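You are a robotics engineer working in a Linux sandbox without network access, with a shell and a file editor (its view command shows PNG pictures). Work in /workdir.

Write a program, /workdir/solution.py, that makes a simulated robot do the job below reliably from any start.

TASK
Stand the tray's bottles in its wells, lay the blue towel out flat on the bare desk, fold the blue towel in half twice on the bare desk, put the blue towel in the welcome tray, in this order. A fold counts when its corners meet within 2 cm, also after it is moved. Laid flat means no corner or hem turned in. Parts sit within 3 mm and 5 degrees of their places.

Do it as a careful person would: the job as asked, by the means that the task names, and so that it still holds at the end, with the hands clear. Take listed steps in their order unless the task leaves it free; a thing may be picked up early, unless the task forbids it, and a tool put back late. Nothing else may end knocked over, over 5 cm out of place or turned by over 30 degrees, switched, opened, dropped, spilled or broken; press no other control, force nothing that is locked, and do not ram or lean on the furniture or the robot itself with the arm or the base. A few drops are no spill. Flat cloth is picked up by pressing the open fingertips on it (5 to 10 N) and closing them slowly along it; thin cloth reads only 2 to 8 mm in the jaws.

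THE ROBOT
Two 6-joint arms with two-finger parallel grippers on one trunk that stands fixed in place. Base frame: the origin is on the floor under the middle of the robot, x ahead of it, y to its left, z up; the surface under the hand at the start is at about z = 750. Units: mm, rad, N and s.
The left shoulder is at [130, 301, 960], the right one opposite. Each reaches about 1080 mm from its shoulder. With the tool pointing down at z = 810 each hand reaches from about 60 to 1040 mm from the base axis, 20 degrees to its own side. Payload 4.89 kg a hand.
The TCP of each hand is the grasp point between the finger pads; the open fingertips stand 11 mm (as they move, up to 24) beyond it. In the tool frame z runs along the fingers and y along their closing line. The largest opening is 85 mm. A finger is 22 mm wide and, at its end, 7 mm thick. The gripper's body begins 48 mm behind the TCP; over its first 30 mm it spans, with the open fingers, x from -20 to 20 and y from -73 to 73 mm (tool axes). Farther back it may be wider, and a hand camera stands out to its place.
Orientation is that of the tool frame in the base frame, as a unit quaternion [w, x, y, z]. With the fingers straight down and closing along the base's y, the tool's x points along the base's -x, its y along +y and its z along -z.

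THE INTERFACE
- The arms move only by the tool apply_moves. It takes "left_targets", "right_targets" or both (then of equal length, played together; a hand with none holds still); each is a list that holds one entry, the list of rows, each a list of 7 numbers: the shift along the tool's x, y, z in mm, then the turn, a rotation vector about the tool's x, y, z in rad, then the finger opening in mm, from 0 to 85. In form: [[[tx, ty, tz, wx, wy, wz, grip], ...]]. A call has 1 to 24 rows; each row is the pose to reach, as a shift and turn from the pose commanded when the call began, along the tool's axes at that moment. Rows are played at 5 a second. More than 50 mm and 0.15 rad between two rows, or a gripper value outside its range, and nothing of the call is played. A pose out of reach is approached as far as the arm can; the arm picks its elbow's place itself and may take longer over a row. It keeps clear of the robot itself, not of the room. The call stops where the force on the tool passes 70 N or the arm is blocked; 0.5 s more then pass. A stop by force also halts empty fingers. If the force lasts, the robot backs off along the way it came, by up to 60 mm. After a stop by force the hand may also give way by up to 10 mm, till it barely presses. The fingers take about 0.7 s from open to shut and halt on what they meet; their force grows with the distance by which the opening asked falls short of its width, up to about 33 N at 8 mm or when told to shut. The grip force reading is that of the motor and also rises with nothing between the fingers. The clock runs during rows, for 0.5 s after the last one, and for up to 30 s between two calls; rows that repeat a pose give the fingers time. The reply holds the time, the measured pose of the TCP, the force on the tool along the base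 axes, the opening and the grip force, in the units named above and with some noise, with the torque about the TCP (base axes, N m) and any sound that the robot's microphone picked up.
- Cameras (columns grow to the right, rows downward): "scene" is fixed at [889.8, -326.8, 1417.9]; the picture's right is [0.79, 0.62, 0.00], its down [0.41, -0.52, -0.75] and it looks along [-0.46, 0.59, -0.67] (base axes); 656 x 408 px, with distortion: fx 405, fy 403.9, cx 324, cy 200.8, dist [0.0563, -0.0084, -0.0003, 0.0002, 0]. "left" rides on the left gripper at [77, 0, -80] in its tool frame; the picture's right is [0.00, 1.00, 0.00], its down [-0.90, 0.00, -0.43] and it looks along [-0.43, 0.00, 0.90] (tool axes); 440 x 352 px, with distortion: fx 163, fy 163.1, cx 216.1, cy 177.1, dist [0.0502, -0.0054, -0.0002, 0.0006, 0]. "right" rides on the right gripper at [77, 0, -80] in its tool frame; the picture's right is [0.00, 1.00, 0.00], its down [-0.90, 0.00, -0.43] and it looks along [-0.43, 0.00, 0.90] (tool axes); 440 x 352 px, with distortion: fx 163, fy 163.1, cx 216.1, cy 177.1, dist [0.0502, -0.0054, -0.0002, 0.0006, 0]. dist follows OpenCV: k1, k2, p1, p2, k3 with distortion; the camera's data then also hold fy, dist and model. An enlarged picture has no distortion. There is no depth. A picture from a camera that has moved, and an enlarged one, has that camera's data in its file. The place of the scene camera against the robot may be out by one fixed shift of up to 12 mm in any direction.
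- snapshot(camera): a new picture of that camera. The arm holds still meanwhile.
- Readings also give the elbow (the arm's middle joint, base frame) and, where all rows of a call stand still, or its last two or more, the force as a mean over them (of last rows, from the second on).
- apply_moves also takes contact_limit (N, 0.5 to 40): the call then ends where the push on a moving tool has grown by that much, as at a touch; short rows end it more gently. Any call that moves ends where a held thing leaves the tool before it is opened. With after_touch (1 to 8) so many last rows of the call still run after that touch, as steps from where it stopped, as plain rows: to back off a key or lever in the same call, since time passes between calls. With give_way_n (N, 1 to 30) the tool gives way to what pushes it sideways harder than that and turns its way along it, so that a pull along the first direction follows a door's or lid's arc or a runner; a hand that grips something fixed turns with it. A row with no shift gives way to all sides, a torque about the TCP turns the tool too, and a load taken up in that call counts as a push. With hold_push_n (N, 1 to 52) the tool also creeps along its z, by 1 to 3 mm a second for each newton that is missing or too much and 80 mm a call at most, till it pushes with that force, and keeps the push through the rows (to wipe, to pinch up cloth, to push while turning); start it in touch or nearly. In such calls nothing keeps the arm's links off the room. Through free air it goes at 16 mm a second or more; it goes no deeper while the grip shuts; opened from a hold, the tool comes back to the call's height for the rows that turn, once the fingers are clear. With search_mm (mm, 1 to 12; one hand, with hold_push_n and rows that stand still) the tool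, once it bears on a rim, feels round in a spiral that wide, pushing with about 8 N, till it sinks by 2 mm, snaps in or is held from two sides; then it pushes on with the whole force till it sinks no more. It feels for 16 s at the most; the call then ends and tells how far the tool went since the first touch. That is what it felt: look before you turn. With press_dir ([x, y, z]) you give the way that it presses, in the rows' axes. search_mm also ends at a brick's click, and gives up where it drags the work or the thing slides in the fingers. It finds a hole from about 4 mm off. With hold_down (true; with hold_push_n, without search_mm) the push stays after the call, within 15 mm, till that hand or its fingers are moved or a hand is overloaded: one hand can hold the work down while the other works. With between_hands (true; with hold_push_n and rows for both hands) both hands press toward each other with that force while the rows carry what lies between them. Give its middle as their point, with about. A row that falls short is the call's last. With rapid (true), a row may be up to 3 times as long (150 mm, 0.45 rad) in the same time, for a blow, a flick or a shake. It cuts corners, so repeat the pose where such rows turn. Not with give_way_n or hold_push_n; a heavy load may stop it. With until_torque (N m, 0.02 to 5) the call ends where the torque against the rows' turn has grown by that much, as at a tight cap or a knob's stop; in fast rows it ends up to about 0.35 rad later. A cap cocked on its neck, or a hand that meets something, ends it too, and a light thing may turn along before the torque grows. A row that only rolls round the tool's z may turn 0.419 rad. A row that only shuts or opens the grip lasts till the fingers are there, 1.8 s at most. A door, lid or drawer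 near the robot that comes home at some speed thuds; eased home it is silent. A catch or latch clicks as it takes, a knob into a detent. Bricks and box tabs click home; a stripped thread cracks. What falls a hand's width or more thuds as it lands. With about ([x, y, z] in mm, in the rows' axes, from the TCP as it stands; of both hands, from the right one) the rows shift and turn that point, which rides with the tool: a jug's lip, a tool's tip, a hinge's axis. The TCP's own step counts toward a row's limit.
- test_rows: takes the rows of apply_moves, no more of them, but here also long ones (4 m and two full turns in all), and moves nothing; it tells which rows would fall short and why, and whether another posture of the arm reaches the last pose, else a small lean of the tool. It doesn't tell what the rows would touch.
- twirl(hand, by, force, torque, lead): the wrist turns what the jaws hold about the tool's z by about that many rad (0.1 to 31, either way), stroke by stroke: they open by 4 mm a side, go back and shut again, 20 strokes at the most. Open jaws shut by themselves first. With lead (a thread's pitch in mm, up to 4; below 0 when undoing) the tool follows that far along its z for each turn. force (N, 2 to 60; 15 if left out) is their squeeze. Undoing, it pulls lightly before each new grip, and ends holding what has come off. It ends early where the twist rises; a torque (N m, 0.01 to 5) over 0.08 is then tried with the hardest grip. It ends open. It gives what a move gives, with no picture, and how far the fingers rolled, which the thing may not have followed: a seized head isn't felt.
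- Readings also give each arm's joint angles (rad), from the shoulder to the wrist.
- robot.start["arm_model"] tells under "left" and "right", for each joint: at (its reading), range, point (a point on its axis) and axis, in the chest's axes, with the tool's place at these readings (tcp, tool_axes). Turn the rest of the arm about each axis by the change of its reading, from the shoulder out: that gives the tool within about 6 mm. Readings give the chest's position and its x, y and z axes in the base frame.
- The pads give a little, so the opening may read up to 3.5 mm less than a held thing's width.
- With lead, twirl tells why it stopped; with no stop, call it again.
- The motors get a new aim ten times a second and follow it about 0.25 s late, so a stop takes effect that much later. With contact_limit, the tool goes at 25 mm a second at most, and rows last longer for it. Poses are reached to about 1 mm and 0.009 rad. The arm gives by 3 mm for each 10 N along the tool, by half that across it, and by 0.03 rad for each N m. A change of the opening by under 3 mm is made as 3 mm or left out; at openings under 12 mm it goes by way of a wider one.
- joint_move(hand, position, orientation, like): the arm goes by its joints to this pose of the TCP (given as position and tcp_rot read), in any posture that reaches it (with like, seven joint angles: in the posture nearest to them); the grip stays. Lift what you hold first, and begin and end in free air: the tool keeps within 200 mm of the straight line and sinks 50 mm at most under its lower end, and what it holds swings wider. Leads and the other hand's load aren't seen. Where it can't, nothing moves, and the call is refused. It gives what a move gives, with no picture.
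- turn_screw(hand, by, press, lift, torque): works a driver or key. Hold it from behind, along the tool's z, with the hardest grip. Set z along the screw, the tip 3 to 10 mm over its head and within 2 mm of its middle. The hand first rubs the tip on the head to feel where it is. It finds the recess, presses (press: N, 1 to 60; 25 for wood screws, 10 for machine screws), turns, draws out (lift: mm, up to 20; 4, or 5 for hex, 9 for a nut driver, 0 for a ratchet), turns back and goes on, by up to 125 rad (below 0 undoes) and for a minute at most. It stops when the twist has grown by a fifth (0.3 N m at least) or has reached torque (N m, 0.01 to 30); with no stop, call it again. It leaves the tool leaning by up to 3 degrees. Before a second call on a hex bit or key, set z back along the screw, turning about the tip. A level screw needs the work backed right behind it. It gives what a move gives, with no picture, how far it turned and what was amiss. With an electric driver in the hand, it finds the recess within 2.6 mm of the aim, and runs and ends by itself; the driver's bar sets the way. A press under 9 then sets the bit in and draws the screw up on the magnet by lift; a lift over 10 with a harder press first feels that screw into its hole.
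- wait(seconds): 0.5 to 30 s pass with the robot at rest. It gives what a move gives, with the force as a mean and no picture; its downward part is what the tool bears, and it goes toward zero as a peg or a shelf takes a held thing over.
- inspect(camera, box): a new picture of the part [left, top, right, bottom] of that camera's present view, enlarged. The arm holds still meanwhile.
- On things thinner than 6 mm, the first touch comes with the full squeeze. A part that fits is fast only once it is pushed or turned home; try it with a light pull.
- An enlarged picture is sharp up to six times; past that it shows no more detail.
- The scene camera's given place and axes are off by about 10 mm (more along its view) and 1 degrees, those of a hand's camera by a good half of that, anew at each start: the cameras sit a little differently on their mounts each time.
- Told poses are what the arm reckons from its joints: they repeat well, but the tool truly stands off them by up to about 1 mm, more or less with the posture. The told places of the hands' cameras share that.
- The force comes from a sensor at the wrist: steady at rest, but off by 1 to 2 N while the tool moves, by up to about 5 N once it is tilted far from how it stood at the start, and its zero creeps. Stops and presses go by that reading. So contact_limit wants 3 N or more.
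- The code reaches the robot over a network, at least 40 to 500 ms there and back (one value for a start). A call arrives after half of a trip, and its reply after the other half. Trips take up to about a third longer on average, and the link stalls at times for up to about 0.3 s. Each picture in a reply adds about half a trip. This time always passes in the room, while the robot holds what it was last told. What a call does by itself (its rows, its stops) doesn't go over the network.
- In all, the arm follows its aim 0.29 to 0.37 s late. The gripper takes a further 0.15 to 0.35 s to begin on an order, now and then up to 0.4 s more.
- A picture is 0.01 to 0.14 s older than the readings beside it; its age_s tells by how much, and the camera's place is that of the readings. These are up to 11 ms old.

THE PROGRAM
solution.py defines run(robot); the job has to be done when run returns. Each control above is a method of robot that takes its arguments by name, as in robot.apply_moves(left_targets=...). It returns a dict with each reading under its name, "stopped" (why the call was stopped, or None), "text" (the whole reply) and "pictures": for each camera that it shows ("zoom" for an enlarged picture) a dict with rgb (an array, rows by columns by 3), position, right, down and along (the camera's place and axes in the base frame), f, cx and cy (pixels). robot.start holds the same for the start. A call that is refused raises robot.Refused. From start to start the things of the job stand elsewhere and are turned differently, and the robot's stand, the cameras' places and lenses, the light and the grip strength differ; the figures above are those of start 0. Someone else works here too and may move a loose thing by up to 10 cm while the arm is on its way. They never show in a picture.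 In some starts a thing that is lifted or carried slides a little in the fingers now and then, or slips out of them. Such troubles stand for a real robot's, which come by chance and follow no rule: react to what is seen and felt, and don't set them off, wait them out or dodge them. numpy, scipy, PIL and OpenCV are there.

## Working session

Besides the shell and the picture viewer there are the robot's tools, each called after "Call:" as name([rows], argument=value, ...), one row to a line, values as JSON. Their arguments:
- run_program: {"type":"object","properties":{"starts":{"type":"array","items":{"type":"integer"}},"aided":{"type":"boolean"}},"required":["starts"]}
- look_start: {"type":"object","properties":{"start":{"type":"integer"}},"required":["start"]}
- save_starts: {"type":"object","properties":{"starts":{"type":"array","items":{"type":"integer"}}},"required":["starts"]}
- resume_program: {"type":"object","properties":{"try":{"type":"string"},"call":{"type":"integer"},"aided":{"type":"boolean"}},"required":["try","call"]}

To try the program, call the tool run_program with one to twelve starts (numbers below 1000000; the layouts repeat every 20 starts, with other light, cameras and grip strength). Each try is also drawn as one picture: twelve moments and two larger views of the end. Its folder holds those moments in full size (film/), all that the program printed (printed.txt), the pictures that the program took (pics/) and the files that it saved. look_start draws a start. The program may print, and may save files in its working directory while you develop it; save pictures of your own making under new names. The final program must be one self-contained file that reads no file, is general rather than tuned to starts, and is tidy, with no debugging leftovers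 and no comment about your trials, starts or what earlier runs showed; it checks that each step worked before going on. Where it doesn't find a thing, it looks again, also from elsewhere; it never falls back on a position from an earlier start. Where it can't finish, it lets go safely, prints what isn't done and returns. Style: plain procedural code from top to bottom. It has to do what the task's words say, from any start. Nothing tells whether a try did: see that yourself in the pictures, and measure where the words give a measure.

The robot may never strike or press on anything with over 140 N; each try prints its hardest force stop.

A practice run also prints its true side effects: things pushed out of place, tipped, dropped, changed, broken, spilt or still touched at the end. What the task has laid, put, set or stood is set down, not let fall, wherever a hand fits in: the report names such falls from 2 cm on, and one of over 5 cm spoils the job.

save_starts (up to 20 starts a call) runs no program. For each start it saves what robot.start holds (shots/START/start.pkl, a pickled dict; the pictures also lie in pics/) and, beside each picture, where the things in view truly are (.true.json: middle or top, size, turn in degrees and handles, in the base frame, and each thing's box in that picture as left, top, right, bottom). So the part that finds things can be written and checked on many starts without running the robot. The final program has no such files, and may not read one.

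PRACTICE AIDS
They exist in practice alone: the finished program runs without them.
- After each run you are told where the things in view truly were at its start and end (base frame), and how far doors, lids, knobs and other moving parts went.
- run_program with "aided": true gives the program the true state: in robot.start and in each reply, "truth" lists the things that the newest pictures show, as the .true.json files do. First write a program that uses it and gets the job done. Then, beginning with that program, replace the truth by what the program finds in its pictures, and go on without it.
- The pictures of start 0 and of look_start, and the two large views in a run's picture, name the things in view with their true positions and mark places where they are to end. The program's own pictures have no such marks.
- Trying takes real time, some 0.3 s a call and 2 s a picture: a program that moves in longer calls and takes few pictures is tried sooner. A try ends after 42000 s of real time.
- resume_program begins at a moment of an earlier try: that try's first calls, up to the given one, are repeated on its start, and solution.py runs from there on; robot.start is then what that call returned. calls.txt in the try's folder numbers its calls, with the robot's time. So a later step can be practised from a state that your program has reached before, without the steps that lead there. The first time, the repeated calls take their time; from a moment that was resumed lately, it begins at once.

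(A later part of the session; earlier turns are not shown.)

View /workdir/view/a.png

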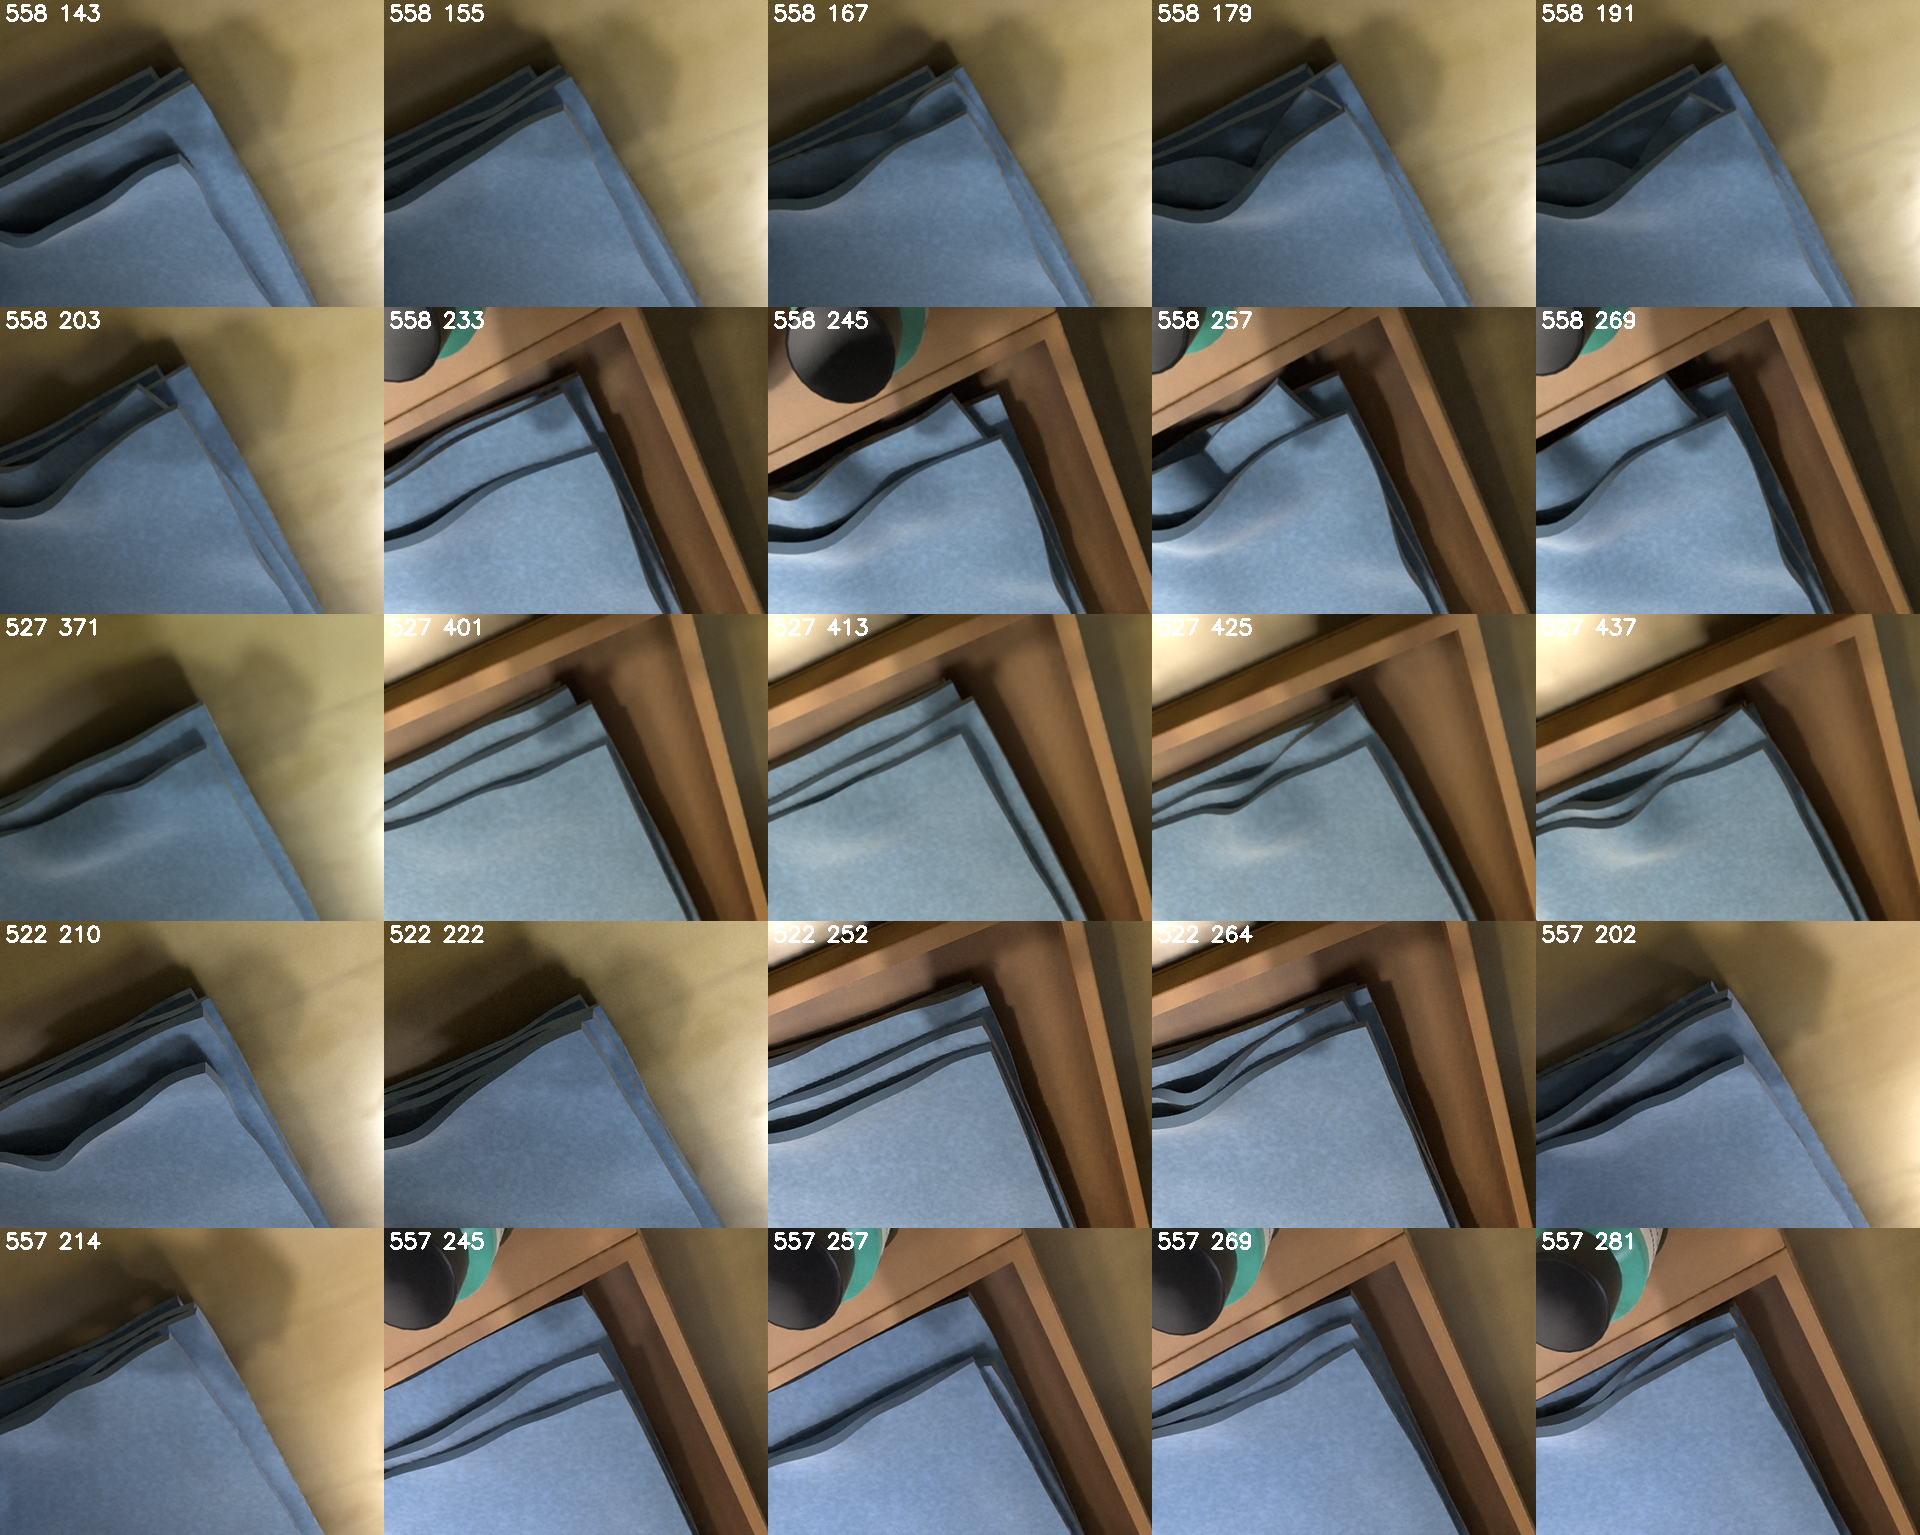

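```bash
cd /workdir && ls && ls src dev && wc -l src/* && cat src/g_fold.py
```

```text
__pycache__
dev
pics
runs
shots
solution.py
src
start0
view
dev:
b.sh
base.py
bot.py
bot6.py
capev.py
capstat.py
creep.py
curl.py
cv.py
cvev.py
desks.py
desks2.py
draws.py
ds.pkl
e1.py
e2.py
e3.py
e4.py
e5.py
e6.py
ends.py
ends_097.txt
ev.py
ev2.py
f.sh
f1.py
f1cv.py
final.sh
firstlag.py
folds.py
fp.py
gap.py
hem.py
hooks.py
kin.py
kv.py
l.sh
last.sh
lastn.sh
lastpics.py
lay.py
lg.sh
lib.py
lint.py
mk.sh
mkds.py
montage.py
mp.py
notch.py
pat.py
pats.py
pk.py
pk2.py
q.sh
r_all.py
r_b2.py
r_bottles.py
r_common.py
r_e2e.py
r_f2.py
r_f3.py
r_flat.py
r_g.py
r_grip.py
r_j.py
r_k.py
r_knot.py
r_knot2.py
r_knot3.py
r_mid.py
r_p.py
r_pat.py
r_q.py
r_seat.py
r_smooth.py
r_strip.py
r_stroke.py
r_t2.py
r_t3.py
r_t4.py
r_tr.py
r_tst.py
see1.py
seq.py
solution_097.py
solution_101.py
src_018
src_034
src_035
src_051
src_057
src_069
src_078
src_091
src_094
src_097
src_099
src_101
st.py
strokes.py
sub.py
surveys.py
sv.py
tc.py
trans.py
transp.py
wb.pkl
x.sh

src:
a_core.py
b_see.py
c_tray.py
d_bottles.py
e_cloth.py
f_flat.py
g_fold.py
h_run.py
  257 src/a_core.py
  133 src/b_see.py
  108 src/c_tray.py
  204 src/d_bottles.py
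  256 src/e_cloth.py
  189 src/f_flat.py
  308 src/g_fold.py
   35 src/h_run.py
 1490 total


# ---------------------------------------------------------------- folding, and into the tray

def midline_poses(outline):
    """Poses that pinch the towel at the middles of its short sides; None unless it lies flat along the bare desk."""
    if not (lies_flat(outline) and on_bare_desk(outline)):
        return None
    corners = as_rectangle(outline)[0]
    a, b = (corners[0] + corners[3]) / 2, (corners[1] + corners[2]) / 2
    along = unit(b - a)
    return pair_poses(a + 18 * along + [CREEP, 0], b - 18 * along + [CREEP, 0], 0) if abs(along[1]) > 0.9 else None


def fold_frame(outline, way):
    """The middle of the folded towel, its long axis that points about this way, and its length."""
    corners = as_rectangle(outline)[0]
    along = unit(corners[1] + corners[2] - corners[0] - corners[3])
    axes = np.c_[along, across(along)] * np.sign(along @ way)
    local = (outline - corners.mean(0)) @ axes
    ends, sides = local[np.abs(local[:, 1]) < 30, 0], local[np.abs(local[:, 0]) < 30, 1]
    return corners.mean(0) + axes @ [ends.max() + ends.min(), sides.max() + sides.min()] / 2, axes[:, 0], np.ptp(ends)


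def check_size(outline, long, short, leeway, trouble):
    """Raises this trouble unless the outline fills a rectangle of about this size."""
    sides = sorted(cv2.minAreaRect(outline.astype(np.float32))[1], reverse=True)
    log("size", np.round(sides), round(area(outline) / long / short, 2))  # dev
    if np.abs(np.subtract(sides, (long, short))).max() > leeway or area(outline) < 0.88 * long * short:
        raise Trouble(trouble)


def first_fold():
    """Lifts the towel by its midline, so that its halves hang together, and lays them down to one side."""
    pinch(lay_out_flat())
    span = norm(fingertips("left")[:2] - fingertips("right")[:2])
    lift(HANDS, DESK + 170)
    lay_down({"right": on_desk(75, 45), "left": on_desk(75, 45 + span)}, 133)
    let_go(HANDS, 36, toward(np.pi))


def trail(tip, way, end, axis):
    """The (point, way) steps that draw a folded towel from tip to end, so that it swings in behind and lies along the axis."""
    steps, drag = [], tip - 120 * way
    while (end - tip) @ axis > 8 and len(steps) < 70:
        aim = end - max((end - drag) @ axis - 220, 0) * axis
        tip = tip + 16 * toward(heading(way) + np.clip(3 * wrap(heading(aim - drag) - heading(way)), -1.3, 1.3))
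        way = unit(tip - drag)
        drag = tip - 120 * way
        steps.append((tip, way))
    return steps


def slanted(tip, way, lean):
    """The pose of the left hand with its shut fingertips at this point, leaning ahead along the way, its jaws closing along it."""
    R = down(heading(way) + np.pi / 2, lean, heading(-way))
    return tip - tip_length(0) * R[:, 2], R


def draw_by_fold(steps):
    """Draws the held fold through (point, way) steps, the hand leaning ahead as far as there is room."""
    leans = [next((lean for lean in np.arange(FOLD_LEAN, -0.7, -0.05) if fits("left", *slanted(*step, lean))), None) for step in steps]
    if None in leans:
        raise Trouble("there is no room for the hand on the towel's way")
    leans = [min(other + 0.08 * abs(i - j) for j, other in enumerate(leans)) for i in range(len(leans))]
    log("leans", np.round(leans[::3], 2).tolist())  # dev
    travel({"left": [(*slanted(*step, lean), None) for step, lean in zip(steps, leans)]}, speed=120)
    check_held(["left"])


def sweep_shut(p, R, width, side):
    """Rows that shut the left hand's jaws while the finger on this side stays where it is."""
    openings = np.r_[width, np.linspace(width, 0, 13), 0, 0]
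    return [(p + side * (width - max(opening, 7)) / 2 * R[:, 1], R, opening) for opening in openings]


def folded_once():
    outline = survey(on_desk(140, 225), DESK + 7)
    dev_strip(outline)  # dev
    check_size(outline, TOWEL_LONG, TOWEL_SHORT / 2, 14, "the first fold is askew")
    corner, top, _ = layer_corners(outline, DESK, 12)
    if norm(corner - top) > 7.5:
        raise Trouble("the corners of the first fold do not meet")
    return outline


def second_fold():
    """Pinches both layers at the right end, and lays that end on the left one."""
    first, last = far_corners(folded_once())
    way = unit(last - first)
    start, end = first + 56 * way + 58 * across(way), last - 60 * way + 54 * across(way)
    R = down(heading(way) - np.pi / 2, 0.12, heading(way))
    p = at(start, DESK + 10) - tip_length(62) * R[:, 2] - 31 * R[:, 1]
    hover({"left": (p, R)}, 62)
    move("left", p + 15 * UP)
    touch_down("left", p[2] - 10)
    play({"left": sweep_shut(hand["left"]["p"], R, 62, 1)}, hold_push_n=7, press_dir=(-R[2]).tolist())
    log("pinch", hands())  # dev
    if hand["left"]["opening"] < 6:
        raise Trouble("the jaws did not catch both layers")
    lean = next((lean for lean in (0.3, 0.2, 0.1) if fits("left", *slanted(at(end + 10 * way, DESK + 27), -way, -lean))), 0)
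    arc = [slanted(at(start + part * (end - start), DESK + z), -way, -lean * part) + (None,)
           for part, z in ((0.08, 50), (0.25, 105), (0.5, 140), (0.8, 84), (1, 27))]
    travel({"left": arc}, speed=100, rest=1)
    log("hold", hands())  # dev
    move("left", grip=40, rest=3)
    move("left", *slanted(at(end + 65 * way, DESK + 27), -way, 0.25 - lean), speed=60)


def hem_corner(outline, way):
    """The far corner at the end that this way points to."""
    return outline[np.argmax(outline @ (way - across(way)))]


def look_at_hems(target):
    """A slanted close-up of the folded towel's corner."""
    views = [(yaw, lean) for lean in (-0.28, -0.2, -0.12, 0) for yaw in (-2.0, -1.8, -1.6)]
    return look_at("left", target, 190, 62, *next((view for view in views if fits("left", *view_pose(target, 190, *view))), views[-1]))


def top_corner(pic, corner, way, z):
    """The top layer's corner: slanted rays from within the towel meet its border first, which is followed till it turns or ends."""
    alongs, sides = np.arange(-75, 25, 0.33)[:, None, None], np.arange(26, -50, -0.33)[:, None]
    rays = corner + alongs * way + (sides - alongs / 2) * across(way)
    size = pic["f"] / norm(pic["position"] - at(corner, z))
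    r, _, b = np.log(np.array(channels(pic)) + 8)
    sharpness = size * sum(gaussian_gradient_magnitude(shade, 0.5 * size, mode="nearest") for shade in (b, 3 * (b - r)))
    edges = (sample(pic, sharpness, at(rays, z)) > 0.16) & in_view(pic, at(rays, z), 4)
    edges[-1] = True
    first = median_filter(edges.argmax(0), 15, mode="nearest")
    count = np.r_[first[3:] - first[:-3] > 9, True].argmax() + 1
    dev_border(rays[first, np.arange(len(first))], count, sharpness)  # dev
    return hem_corner(rays[np.minimum(first[:count] + 5, len(rays) - 1), np.arange(count)], way)


def off_rim(point, way, R, width):
    """This point, taken back against the way till the fingers clear the tray's rim."""
    points = point - np.arange(16)[:, None] * way
    return next((point for point in points if room_for_fingers(point, R, width)), points[-1])


def draw_top_layer(corner, way, lag, floor, deeper):
    """Pinches the top layer's end beside this corner of it, draws it on by as much as it lags, and pats it down."""
    R = down(heading(way) - np.pi / 2)
    p = at(off_rim(corner - 13 * way + 40 * across(way), way, R, 40), floor + 17.5 - deeper + tip_length(40))
    hover({"left": (p, R)}, 40)
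    move("left", p, speed=60)
    log("down", hands(), D["last"]["left_force"], ((p[:2] - corner) @ way).round())  # dev
    play({"left": [(q + (tip_length(opening) - tip_length(40)) * UP, R, opening) for q, _, opening in sweep_shut(p, R, 40, -1)]})
    log("top layer", hands(), D["last"]["left_force"])  # dev
    p, two_layers = hand["left"]["p"], hand["left"]["opening"] > 5.9
    shift = lag * min(0.7 if two_layers else 1.15, 29 / norm(lag))
    travel({"left": [(p + at(part * shift, z), None, None) for part, z in ((0, 25), (1, 25), (1, 4))]}, speed=60)
    move("left", grip=40, rest=3)
    pat = corner + shift - 14 * way + 18 * across(way)
    travel({"left": [(p + at(shift + 18 * way, 28), None, None), (at(pat, floor + 90), None, None), (at(pat, floor + 65), None, 0)]},
           speed=80, rest=3)
    touch_down("left", floor + 20, 12)


def upright(p, way):
    """The left hand pointing down with its jaws across the way, its camera on the side where there is room."""
    R = down(heading(way) - np.pi)
    return R if fits("left", p, R) else down(heading(way))


def pat_corner(corner, way, floor):
    """Presses the tip of the top layer, which tends to stand up, onto the others."""
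    R = upright(at(corner, floor + 10 + tip_length(0)), way)
    p = at(off_rim(corner, way, R, 0), floor + 20 + tip_length(0))
    hover({"left": (p, R)}, 0)
    move("left", p + 15 * UP, speed=100)
    touch_down("left", floor + 15, 14)


def stroke_upper_layers(corner, way, lag):
    """Slides the upper layers of the towel in the tray over the lower ones."""
    shift = 24 * unit(lag)
    p = at(corner - 25 * way + 44 * across(way), TRAY_FLOOR + 15 + tip_length(50))
    R = upright(p + at(shift, 0), way)
    hover({"left": (p, R)}, 50)
    move("left", p + 25 * UP)
    touch_down("left", TRAY_FLOOR + 10, 3)
    move("left", hand["left"]["p"] + np.interp(norm(lag), [24, 34], [0.6, -1]) * UP, rest=2)
    move("left", hand["left"]["p"] + at(shift, 0), speed=40, rest=2)
    log("stroked", shift.round(), 0, hands(), D["last"]["left_force"])  # dev


def layer_corners(outline, floor, thickness=26):
    """The corner of the lower layers and that of the top layer, at the towel's left end, and the way along it to that end."""
    way = fold_frame(outline, toward(np.pi / 2))[1]
    corner = hem_corner(outline, way)
    pic = look_at_hems(at(corner - 20 * way + 15 * across(way), floor + thickness - 6))
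    log("CV", "f1l" if thickness < 20 else "desk" if floor == DESK else "tray", D["n"] - 1, *np.round(corner, 1), *np.round(way, 4), floor + 20)  # dev
    seen = towel_outline(pic, floor + 4, 8)
    if seen is None or norm(hem_corner(seen, way) - corner) > 32:
        raise Moved("the towel is no longer where it was")
    corner = hem_corner(seen, way)
    top = top_corner(pic, corner, way, floor + thickness)
    dev_stack(corner, top, way, floor)  # dev
    return corner, top, way


def bring_corners_together(look, floor, deep_lag=np.inf):
    """Brings the lagging top layer up to the lowest layer's corner; from a lag of deep_lag on, the next layer has to come along."""
    corners, last_gap, deeper = [], np.inf, 0.0
    for attempt in range(12):
        corner, top, way = layer_corners(look(), floor)
        corners.append(corner)
        lowest = corners[np.argmin(corners @ way)]
        if norm(corner - lowest) > 17:
            break
        lag = lowest + 4 * way + 4.5 * across(way) - top
        log("lag", lag.round(), (corner - lowest).round())  # dev
        if norm(lag) < np.interp(attempt, [2, 8], [9, 15]):
            return pat_corner(top, way, floor)
        if norm(lag) > last_gap - 3:
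            deeper = min(deeper + 0.8, 1.6)
        last_gap = norm(lag)
        if lag @ way > deep_lag:
            stroke_upper_layers(top, way, lag)
        else:
            draw_top_layer(top, way, lag, floor, deeper)
    raise Trouble("the towel's corners do not meet")


def folded_on_desk():
    outline = survey(on_desk(140, 320), DESK + 12)
    fold_report("FOLD2", outline, toward(-np.pi / 2))  # dev
    check_size(outline, TOWEL_LONG / 2, TOWEL_SHORT / 2, 18, "the second fold is askew")
    return outline


def brush_down_curl():
    """Brushes the upper half's near corner flat if it stands up, which shows as edges well inside the outline."""
    for _ in range(4):
        outline = folded_on_desk()
        way = fold_frame(outline, toward(np.pi / 2))[1]
        corner = outline[np.argmax(outline @ (way + across(way)))]
        patch = corner - np.arange(36, 90)[:, None, None] * way - np.arange(14, 70)[:, None] * across(way)
        shade = np.log(sample(world["view"], channels(world["view"])[2], at(patch, world["level"])) + 8)
        log("curl", np.percentile(gaussian_gradient_magnitude(shade, 1.5, mode="nearest"), 97).round(3))  # dev
        if np.percentile(gaussian_gradient_magnitude(shade, 1.5, mode="nearest"), 97) < 0.07:
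            return
        p = at(corner - 110 * way - 30 * across(way), DESK + 38 + tip_length(20))
        hover({"left": (p, upright(p + at(110 * way, 0), way))}, 20)
        travel({"left": [(p, None, None), (p + at(110 * way, 0), None, None)]}, speed=80)
    raise Trouble("the upper half of the fold stays curled up")


def even_out_on_desk():
    brush_down_curl()
    bring_corners_together(folded_on_desk, DESK)


def take_by_fold(fold, way):
    """Slides one finger of the slanted left hand under the last fold, and grips it."""
    for lean in FOLD_LEAN - np.array([0, 0.1, 0.2]):
        R = slanted(np.zeros(3), way, lean)[1]
        lower_tip = tip_length(44) * R[:, 2] - 29 * R[:, 1] * np.sign(R[2, 1])
        start = at(fold + 24 * way, DESK + 1.5) - lower_tip
        if fits("left", start + 75 * UP, R) and fits("left", start + 8 * UP, R):
            break
    else:
        raise Trouble("the folded towel lies out of reach")
    hover({"left": (start, R)}, 44)
    move("left", start + 15 * UP)
    touch_down("left", start[2] - 6)
    move("left", hand["left"]["p"] + 2 * UP)
    move("left", hand["left"]["p"] - at(30 * way, 0), speed=40)
    move("left", grip=0, rest=2)
    log("fold gripped", hands(), towel_truth())  # dev
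    check_held(["left"])


def bottles_in_way():
    """Whether the wells are at the tray's left end, between its compartment and the bare desk."""
    return world["tray"]["axis"][1] < 0


def put_in_tray():
    """Draws the towel by its fold over the tray's rim, and high over the bottles if they stand in its way."""
    inward = world["tray"]["axis"] * (1 if bottles_in_way() else -1)
    heights = ([0, 15, 55, 290, 400], [41, 65, 135, 135, 40]) if bottles_in_way() else ([0, 30, 290, 330], [41, 55, 55, 28])
    middle, way, length = fold_frame(folded_on_desk(), inward)
    take_by_fold(middle + length / 2 * way, way)
    end = compartment() + (65 if bottles_in_way() else 63) * inward
    steps = trail(fingertips("left")[:2], way, end, inward)[:-1] + [(end, inward)]
    draw_by_fold([(at(tip, DESK + np.interp((end - tip) @ inward, *heights)), way) for tip, way in steps])
    move("left", grip=28, rest=3)
    along = hand["left"]["R"][:, 2]
    move("left", *slanted(fingertips("left") - 60 * along, inward, min(np.arccos(-along[2]), 0.55)), speed=80)
    travel({"left": [rise("left", 950)]})


def folded_in_tray():
    outline = survey(compartment(), TRAY_FLOOR + 12)
    fold_report("TRAY", outline, toward(-np.pi / 2))  # dev
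    log("in tray", ((as_rectangle(outline)[0] - compartment()) @ tray_axes()).round().tolist())  # dev
    check_size(outline, TOWEL_LONG / 2, TOWEL_SHORT / 2, 30, "the towel has come unfolded")
    if np.any(np.abs((outline - compartment()) @ tray_axes()) > COMPARTMENT_HALF + 6):
        raise Trouble("the towel lies on the tray's rim")
    return outline


def even_out_in_tray():
    bring_corners_together(folded_in_tray, TRAY_FLOOR, 33 if bottles_in_way() else 24)
    folded_in_tray()
```

```bash
cd /workdir && cat src/e_cloth.py && cat src/h_run.py && cat dev/final.sh dev/b.sh
```

```text
# ---------------------------------------------------------------- seeing the towel

def on_desk(depth, side):
    """The point so far behind the desk's front edge and so far to the left of the tray."""
    return np.array([world["front"] + depth, world["tray_end"] + side])


def area(outline):
    return cv2.contourArea(outline.astype(np.float32), True)


def towel_outline(pic, z, darkest=25):
    """The outline of the largest blue patch, anticlockwise on the level z with a point every 2 mm, or None."""
    r, _, b = channels(pic)
    near = cv2.dilate(towel_mask(pic, darkest), np.ones((5, 5)))
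    blueness = cv2.resize(np.where(near, (b - r) / (b + r + 10), -0.2), None, fx=3, fy=3)
    hem = 2 * int(3.5 * pic["f"] / (pic["position"][2] - z)) + 1
    blue = cv2.morphologyEx((blueness > 0.03).astype(np.uint8), cv2.MORPH_CLOSE, np.ones((hem, hem)))
    contours = cv2.findContours(blue, cv2.RETR_EXTERNAL, cv2.CHAIN_APPROX_NONE)[0]
    largest = max(contours, key=cv2.contourArea, default=None)
    if largest is None or len(largest) < 200:
        return None
    points = gaussian_filter1d(on_level(pic, (largest[:, 0] - 1) / 3, z), 2, axis=0, mode="wrap")
    points = points if area(points) > 0 else points[::-1]
    way = np.r_[0, np.cumsum(norm(np.diff(points, axis=0)))]
    return np.stack([np.interp(np.arange(0, way[-1], 2.0), way, c) for c in points.T], -1)


def survey(middle=None, z=DESK + 4):
    """The outline of the whole towel, seen from above."""
    middle = on_desk(190, 220) if middle is None else middle
    for attempt in range(8):
        h = "left" if middle[1] > world["tray"]["low"][1] else "right"
        make_way(h)
        travel({h: [rise(h, 880), (at(middle + [40, 0], min(1070 + 30 * attempt, 1150)), down(0, 0.15), 85)]}, rest=1)
        pic = picture(h, [85, 20, 355, 236])
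        outline = towel_outline(pic, z)
        log("survey", None if outline is None else round(area(outline) / 1000), towel_truth())  # dev
        if outline is not None and in_view(pic, at(outline, z), 3).all():
            world.update(outline=outline, level=z, view=pic)
            return outline
        middle = on_desk(190, (-100, 400, -450)[attempt % 3]) if outline is None else outline.mean(0)
        middle = np.clip(middle, on_desk(40, -550), on_desk(300, 400))
    raise Trouble("the towel was not found")


def still_there(h):
    """Whether this hand's camera shows no wood inside the outline that was last seen, at any height that the towel may have."""
    pic = picture(h, [60, 100, 380, 351])
    outline, eye, level = world["outline"], world["view"]["position"], world["level"]
    inside = outline + 0.6 * across(np.roll(outline, -5, 0) - np.roll(outline, 5, 0))
    depths = np.array([cv2.pointPolygonTest(outline.astype(np.float32), tuple(point), True) for point in inside])
    inside = at(inside[(depths > 9) & (norm(outline - hand[h]["p"][:2]) < 170)], level)
    r, _, b = channels(pic)
    heights = np.arange(0, 80, 10) if level == DESK + 4 and not lies_flat(outline) else np.zeros(1)
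    points = inside + (eye - inside) * heights[:, None, None] / (eye[2] - level)
    wood = (sample(pic, r - 1.5 * b, points) > 10) & in_view(pic, points)
    log("still", wood.all(0).sum())  # dev
    return wood.all(0).sum() < 20


def straight_fit(points):
    """A point on the line through these points, its direction, and how far they stray from it."""
    middle = points.mean(0)
    way = np.linalg.svd(points - middle, full_matrices=False)[2][0]
    return middle, way * np.sign(way @ (points[-1] - points[0])), np.abs((points - middle) @ across(way)).max()


def tip_at(outline, i):
    """The outline's tip at this index; a square, crisp one is likely to be one of the towel's own corners."""
    a, way_in, stray_in = straight_fit(outline[np.arange(i - 22, i - 2) % len(outline)])
    b, way_out, stray_out = straight_fit(outline[np.arange(i + 3, i + 23) % len(outline)])
    tip = {"index": i, "point": outline[i], "square": False}
    if abs(way_in @ way_out) < 0.17 and max(stray_in, stray_out) < 1.5:
        meet = a + way_in * ((b - a) @ across(way_out)) / (way_in @ across(way_out))
        if norm(outline - meet).min() < 4:
            tip.update(point=meet, square=True)
    return tip


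def tips(outline):
    before, after = outline - np.roll(outline, 8, 0), np.roll(outline, -8, 0) - outline
    bend = wrap(heading(after.T) - heading(before.T))
    return [tip_at(outline, i) for i in np.flatnonzero((bend > 0.7) & (bend == maximum_filter1d(bend, 17, mode="wrap")))]


def inward_at(outline, point):
    """The direction from this point of the outline into the cloth."""
    around = point + np.array(list(product(range(-40, 41, 4), repeat=2)))
    contour = outline.astype(np.float32)
    return unit(np.mean([p for p in around if norm(p - point) < 42 and cv2.pointPolygonTest(contour, tuple(p), False) > 0], 0) - point)


def as_rectangle(outline):
    """The outline's four outermost tips, anticlockwise with a long side first, and the lengths of the sides."""
    box = cv2.boxPoints(cv2.minAreaRect(outline.astype(np.float32)))
    along = unit(max(box[1] - box[0], box[2] - box[1], key=norm))
    diagonals = [a * along + b * across(along) for a, b in ((-1, -1), (1, -1), (1, 1), (-1, 1))]
    corners = np.array([tip_at(outline, np.argmax(outline @ diagonal))["point"] for diagonal in diagonals])
    return corners, norm(np.roll(corners, -1, 0) - corners)


def far_corners(outline):
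    """The right and the left end of the outline's far long side."""
    corners = as_rectangle(outline)[0]
    return corners[:2] if corners[1, 1] > corners[0, 1] else corners[2:]


def on_bare_desk(outline):
    tray = np.abs((outline - world["tray"]["middle"]) @ tray_axes()) - TRAY_HALF
    depths = outline[:, 0] - world["front"]
    return tray.max(1).min() > 2 and depths.min() > 12 and depths.max() < DESK_DEPTH - 12


def lies_flat(outline):
    """Whether the towel shows its full size and has no corner missing."""
    corners, sides = as_rectangle(outline)
    beyond = max(-cv2.pointPolygonTest(corners.astype(np.float32), tuple(point), True) for point in outline)
    log("flat?", sides.round(), round(beyond), round(area(outline) / TOWEL_LONG / TOWEL_SHORT, 3))  # dev
    return np.abs(sides - [TOWEL_LONG, TOWEL_SHORT] * 2).max() < 15 and beyond < 20 and area(outline) > 0.96 * TOWEL_AREA


# ---------------------------------------------------------------- handling the towel

HOLD_YAW = {"left": np.pi / 2, "right": -np.pi / 2}  # the jaws close along x and the cameras face each other
LEAST_SPAN = 185.0                                   # which keeps the cameras apart


def room_for_fingers(point, R, width):
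    """Whether both fingertips come down on the desk or on the floor of the tray's compartment."""
    ends = point + np.array(list(product((-11, 11), (-width / 2 - 7, width / 2 + 7)))) @ R[:2, :2].T
    off_tray = (np.abs((ends - world["tray"]["middle"]) @ tray_axes()) > TRAY_HALF + 3).any(1)
    in_compartment = (np.abs((ends - compartment()) @ tray_axes()) < COMPARTMENT_HALF - 3).all()
    return in_compartment or off_tray.all() and np.all(np.abs(ends[:, 0] - world["front"] - DESK_DEPTH / 2) < DESK_DEPTH / 2 + 4)


def pinch_poses(h, point, yaw, freedom):
    """The (cost, position, orientation) of each way to put both fingertips on this point, about this yaw, best first."""
    poses = []
    for twist in np.arange(-int(freedom / 0.26), int(freedom / 0.26) + 1) * 0.26:
        if abs(yaw + twist) > {"left": 2.9, "right": 2.0}[h] or not room_for_fingers(point, down(yaw + twist), PINCH_WIDTH):
            continue
        for lean in np.arange(-12, 13) * 0.07:
            R = down(yaw + twist, lean, yaw + twist)
            p = at(point, DESK + 11 * abs(np.sin(lean))) - tip_length(PINCH_WIDTH) * R[:, 2]
            if fits(h, p, R) and reaches(h, p + 75 * UP, R):
                poses.append((abs(twist) + abs(lean), p, R))
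    return sorted(poses, key=lambda pose: pose[0])


def hands_apart(left, right):
    gaps = norm(hand_balls(*left)[:, None] - hand_balls(*right)) - HAND_BALLS[:, 3] - HAND_BALLS[:, 3:]
    return gaps.min() > 25


def pair_poses(a, b, freedom):
    """Poses for both hands that pinch these two points across the line between them, or None."""
    right, left = (a, b) if (b - a) @ toward(1.15) > 0 else (b, a)
    yaw = heading(left - right)
    if abs(yaw - 1.6) > 0.75 or norm(a - b) < LEAST_SPAN:
        return None
    rights, lefts = pinch_poses("right", right, yaw - np.pi, freedom), pinch_poses("left", left, yaw, freedom)
    for r, l in sorted(product(rights[:30], lefts[:30]), key=lambda pair: pair[0][0] + pair[1][0]):
        if hands_apart(l[1:], r[1:]):
            return {"left": l[1:], "right": r[1:]}
    return None


def hover(poses, width):
    """Brings the hands over their poses, and makes sure that the towel has not been moved meanwhile."""
    z = CLEAR if "right" in poses else 900
    travel({h: [rise(h, z), (above(h, p, R, z), R, width), (p + 75 * UP, R, width)] for h, (p, R) in poses.items()}, rest=1)
    if not still_there(next(iter(poses))):
        raise Moved("the towel is no longer where it was")


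def pinch(poses):
    """Presses the open fingertips on the cloth and shuts them along it; if they catch nothing, again, wider and farther in."""
    hover(poses, PINCH_WIDTH)
    travel({h: [(p + 25 * UP, None, None)] for h, (p, R) in poses.items()})
    for h, (p, R) in poses.items():
        for width in (PINCH_WIDTH, PINCH_WIDTH + 14):
            touch_down(h, p[2] - 10)
            rows = [(hand[h]["p"], R, grip) for grip in (width, width, *np.linspace(width - 4, 0, 8), 0)]
            play({h: rows}, hold_push_n=7, press_dir=(-R[2]).tolist())
            move(h, hand[h]["p"] + 6 * UP)
            log("pinch", hands())  # dev
            if hand[h]["opening"] > 1.2:
                break
            move(h, grip=PINCH_WIDTH + 14, rest=3)
            move(h, p + at(7 * unit(world["outline"].mean(0) - p[:2]), 25))
        else:
            raise Trouble("the jaws did not catch the towel")


def fingertips(h):
    return hand[h]["p"] + tip_length(0) * hand[h]["R"][:, 2]


def hold_pose(h, tip, yaw=None):
    """How a hand holds the towel with its fingertips at this point: leaning as far as its reach asks, and off the left shoulder."""
    outward = unit(tip[:2] - ARM_BASE[h])
    off_shoulder = turned([0, max(345 - norm([tip[0], world["tray_end"] + 42] - ARM_BASE["left"]), 0) / 160, 0])
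    for lean in np.arange(0.15 * (h == "right"), 1.3, 0.05):
        R = off_shoulder @ down(HOLD_YAW[h] if yaw is None else yaw, lean, heading(outward))
        p = tip - tip_length(0) * R[:, 2]
        if reaches(h, p + at(6 * outward, 0), R):
            break
    return p, R, None


def deepest(limit, side, z):
    """How far behind the desk's front edge, up to this limit, the right hand can hold the towel."""
    depths = np.arange(limit, limit - 60, -5)
    return next((depth for depth in depths if fits("right", *hold_pose("right", at(on_desk(depth, side), z))[:2])), depths[-1])


def check_held(hands):
    if any(hand[h]["opening"] < 1.2 for h in hands):
        raise Trouble("the towel slipped out of the jaws")


def carry(paths, yaw=None, speed=120, rest=0):
    """Takes the held towel through these points."""
    travel({h: [hold_pose(h, p, yaw) for p in path] for h, path in paths.items()}, speed=speed, rest=rest)
    check_held(paths)


def lift(hands, z):
    travel({h: [rise(h, z)] for h in hands}, speed=130)
    check_held(hands)


def lay_down(ends, hang, drag=60):
    """Brushes the hanging towel's foot over the desk, toward the robot, and lowers the rest till the fingertips are at these ends."""
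    paths = {h: np.linspace(at(end + [hang + drag, 0], DESK + hang + 12), at(end, DESK + 18), 5) for h, end in ends.items()}
    carry({h: [path[0] + 15 * UP, path[0]] for h, path in paths.items()}, rest=3)
    carry({h: path[1:] for h, path in paths.items()})


def let_go(hands, width, way):
    travel({h: [(None, None, width)] for h in hands}, rest=3)
    travel({h: [(hand[h]["p"] + at(15 * way, 45), None, None)] for h in hands}, speed=80)


def put_towel_down():
    """Lowers the towel onto the desk if a hand has lifted it, and frees both hands."""
    holding = [h for h in HANDS if hand[h]["grip"] == 0 and 1.2 < hand[h]["opening"] < 20 and hand[h]["p"][2] > 800]
    if holding:
        off_tray = 200 if holding == ["left"] else 50
        ends = {h: np.clip(fingertips(h)[:2], on_desk(220, off_tray), on_desk(220, 450)) for h in holding}
        route({h: [hold_pose(h, at(end, z)) for z in (1050, 780)] for h, end in ends.items()}, speed=120)
    route({h: [(None, None, 50)] for h in HANDS}, rest=3)
    route({h: [rise(h, 930)] for h in HANDS}, speed=120)


# ---------------------------------------------------------------- the job

def look_around():
    park("left")
    find_tray(calibrate())
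    park("right")
    find_desk()


def run(robot):
    world["robot"] = robot
    read(robot.start)
    for h in HANDS:
        hand[h]["grip"] = 85
    tasks = ["stand the bottles in the wells", "lay the towel out flat", "fold the towel twice", "put the towel in the tray"]
    steps = [(0, look_around), (0, stand_bottles), (1, lay_out_flat), (2, first_fold), (2, second_fold), (2, even_out_on_desk),
             (3, stand_bottles), (3, put_in_tray), (3, stand_bottles), (3, even_out_in_tray)]
    done, troubles = 0, 0
    done = dev_begin(robot)  # dev
    while done < len(steps) and troubles < 8:
        try:
            log("===", steps[done][1].__name__, D["n"] - 1)  # dev
            steps[done][1]()
            done += 1
        except Trouble as trouble:
            print("Setback:", trouble)
            log("SETBACK", trouble, hands())  # dev
            put_towel_down()
            troubles += 1
            troubles += D.get("impatience", 0) * (not isinstance(trouble, Moved))  # dev
            done = done if isinstance(trouble, Moved) else min(done, 2)
    route({h: [rise(h, 1000)] for h in HANDS})
    print("Done." if done == len(steps) else "Not done: " + ", ".join(tasks[steps[done][0]:]))
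#!/bin/bash
cd /workdir; cat src/*.py | grep -v '# dev$' > ${1:-solution.py}; python3 -m py_compile ${1:-solution.py} && echo built
#!/bin/bash
# dev/b.sh "params" [extra files]
cd /workdir; echo -e "\nP = dict($1)" > /tmp/p.py; shift
dev/mk.sh src/*.py dev/hooks.py dev/folds.py /tmp/p.py "$@"
```

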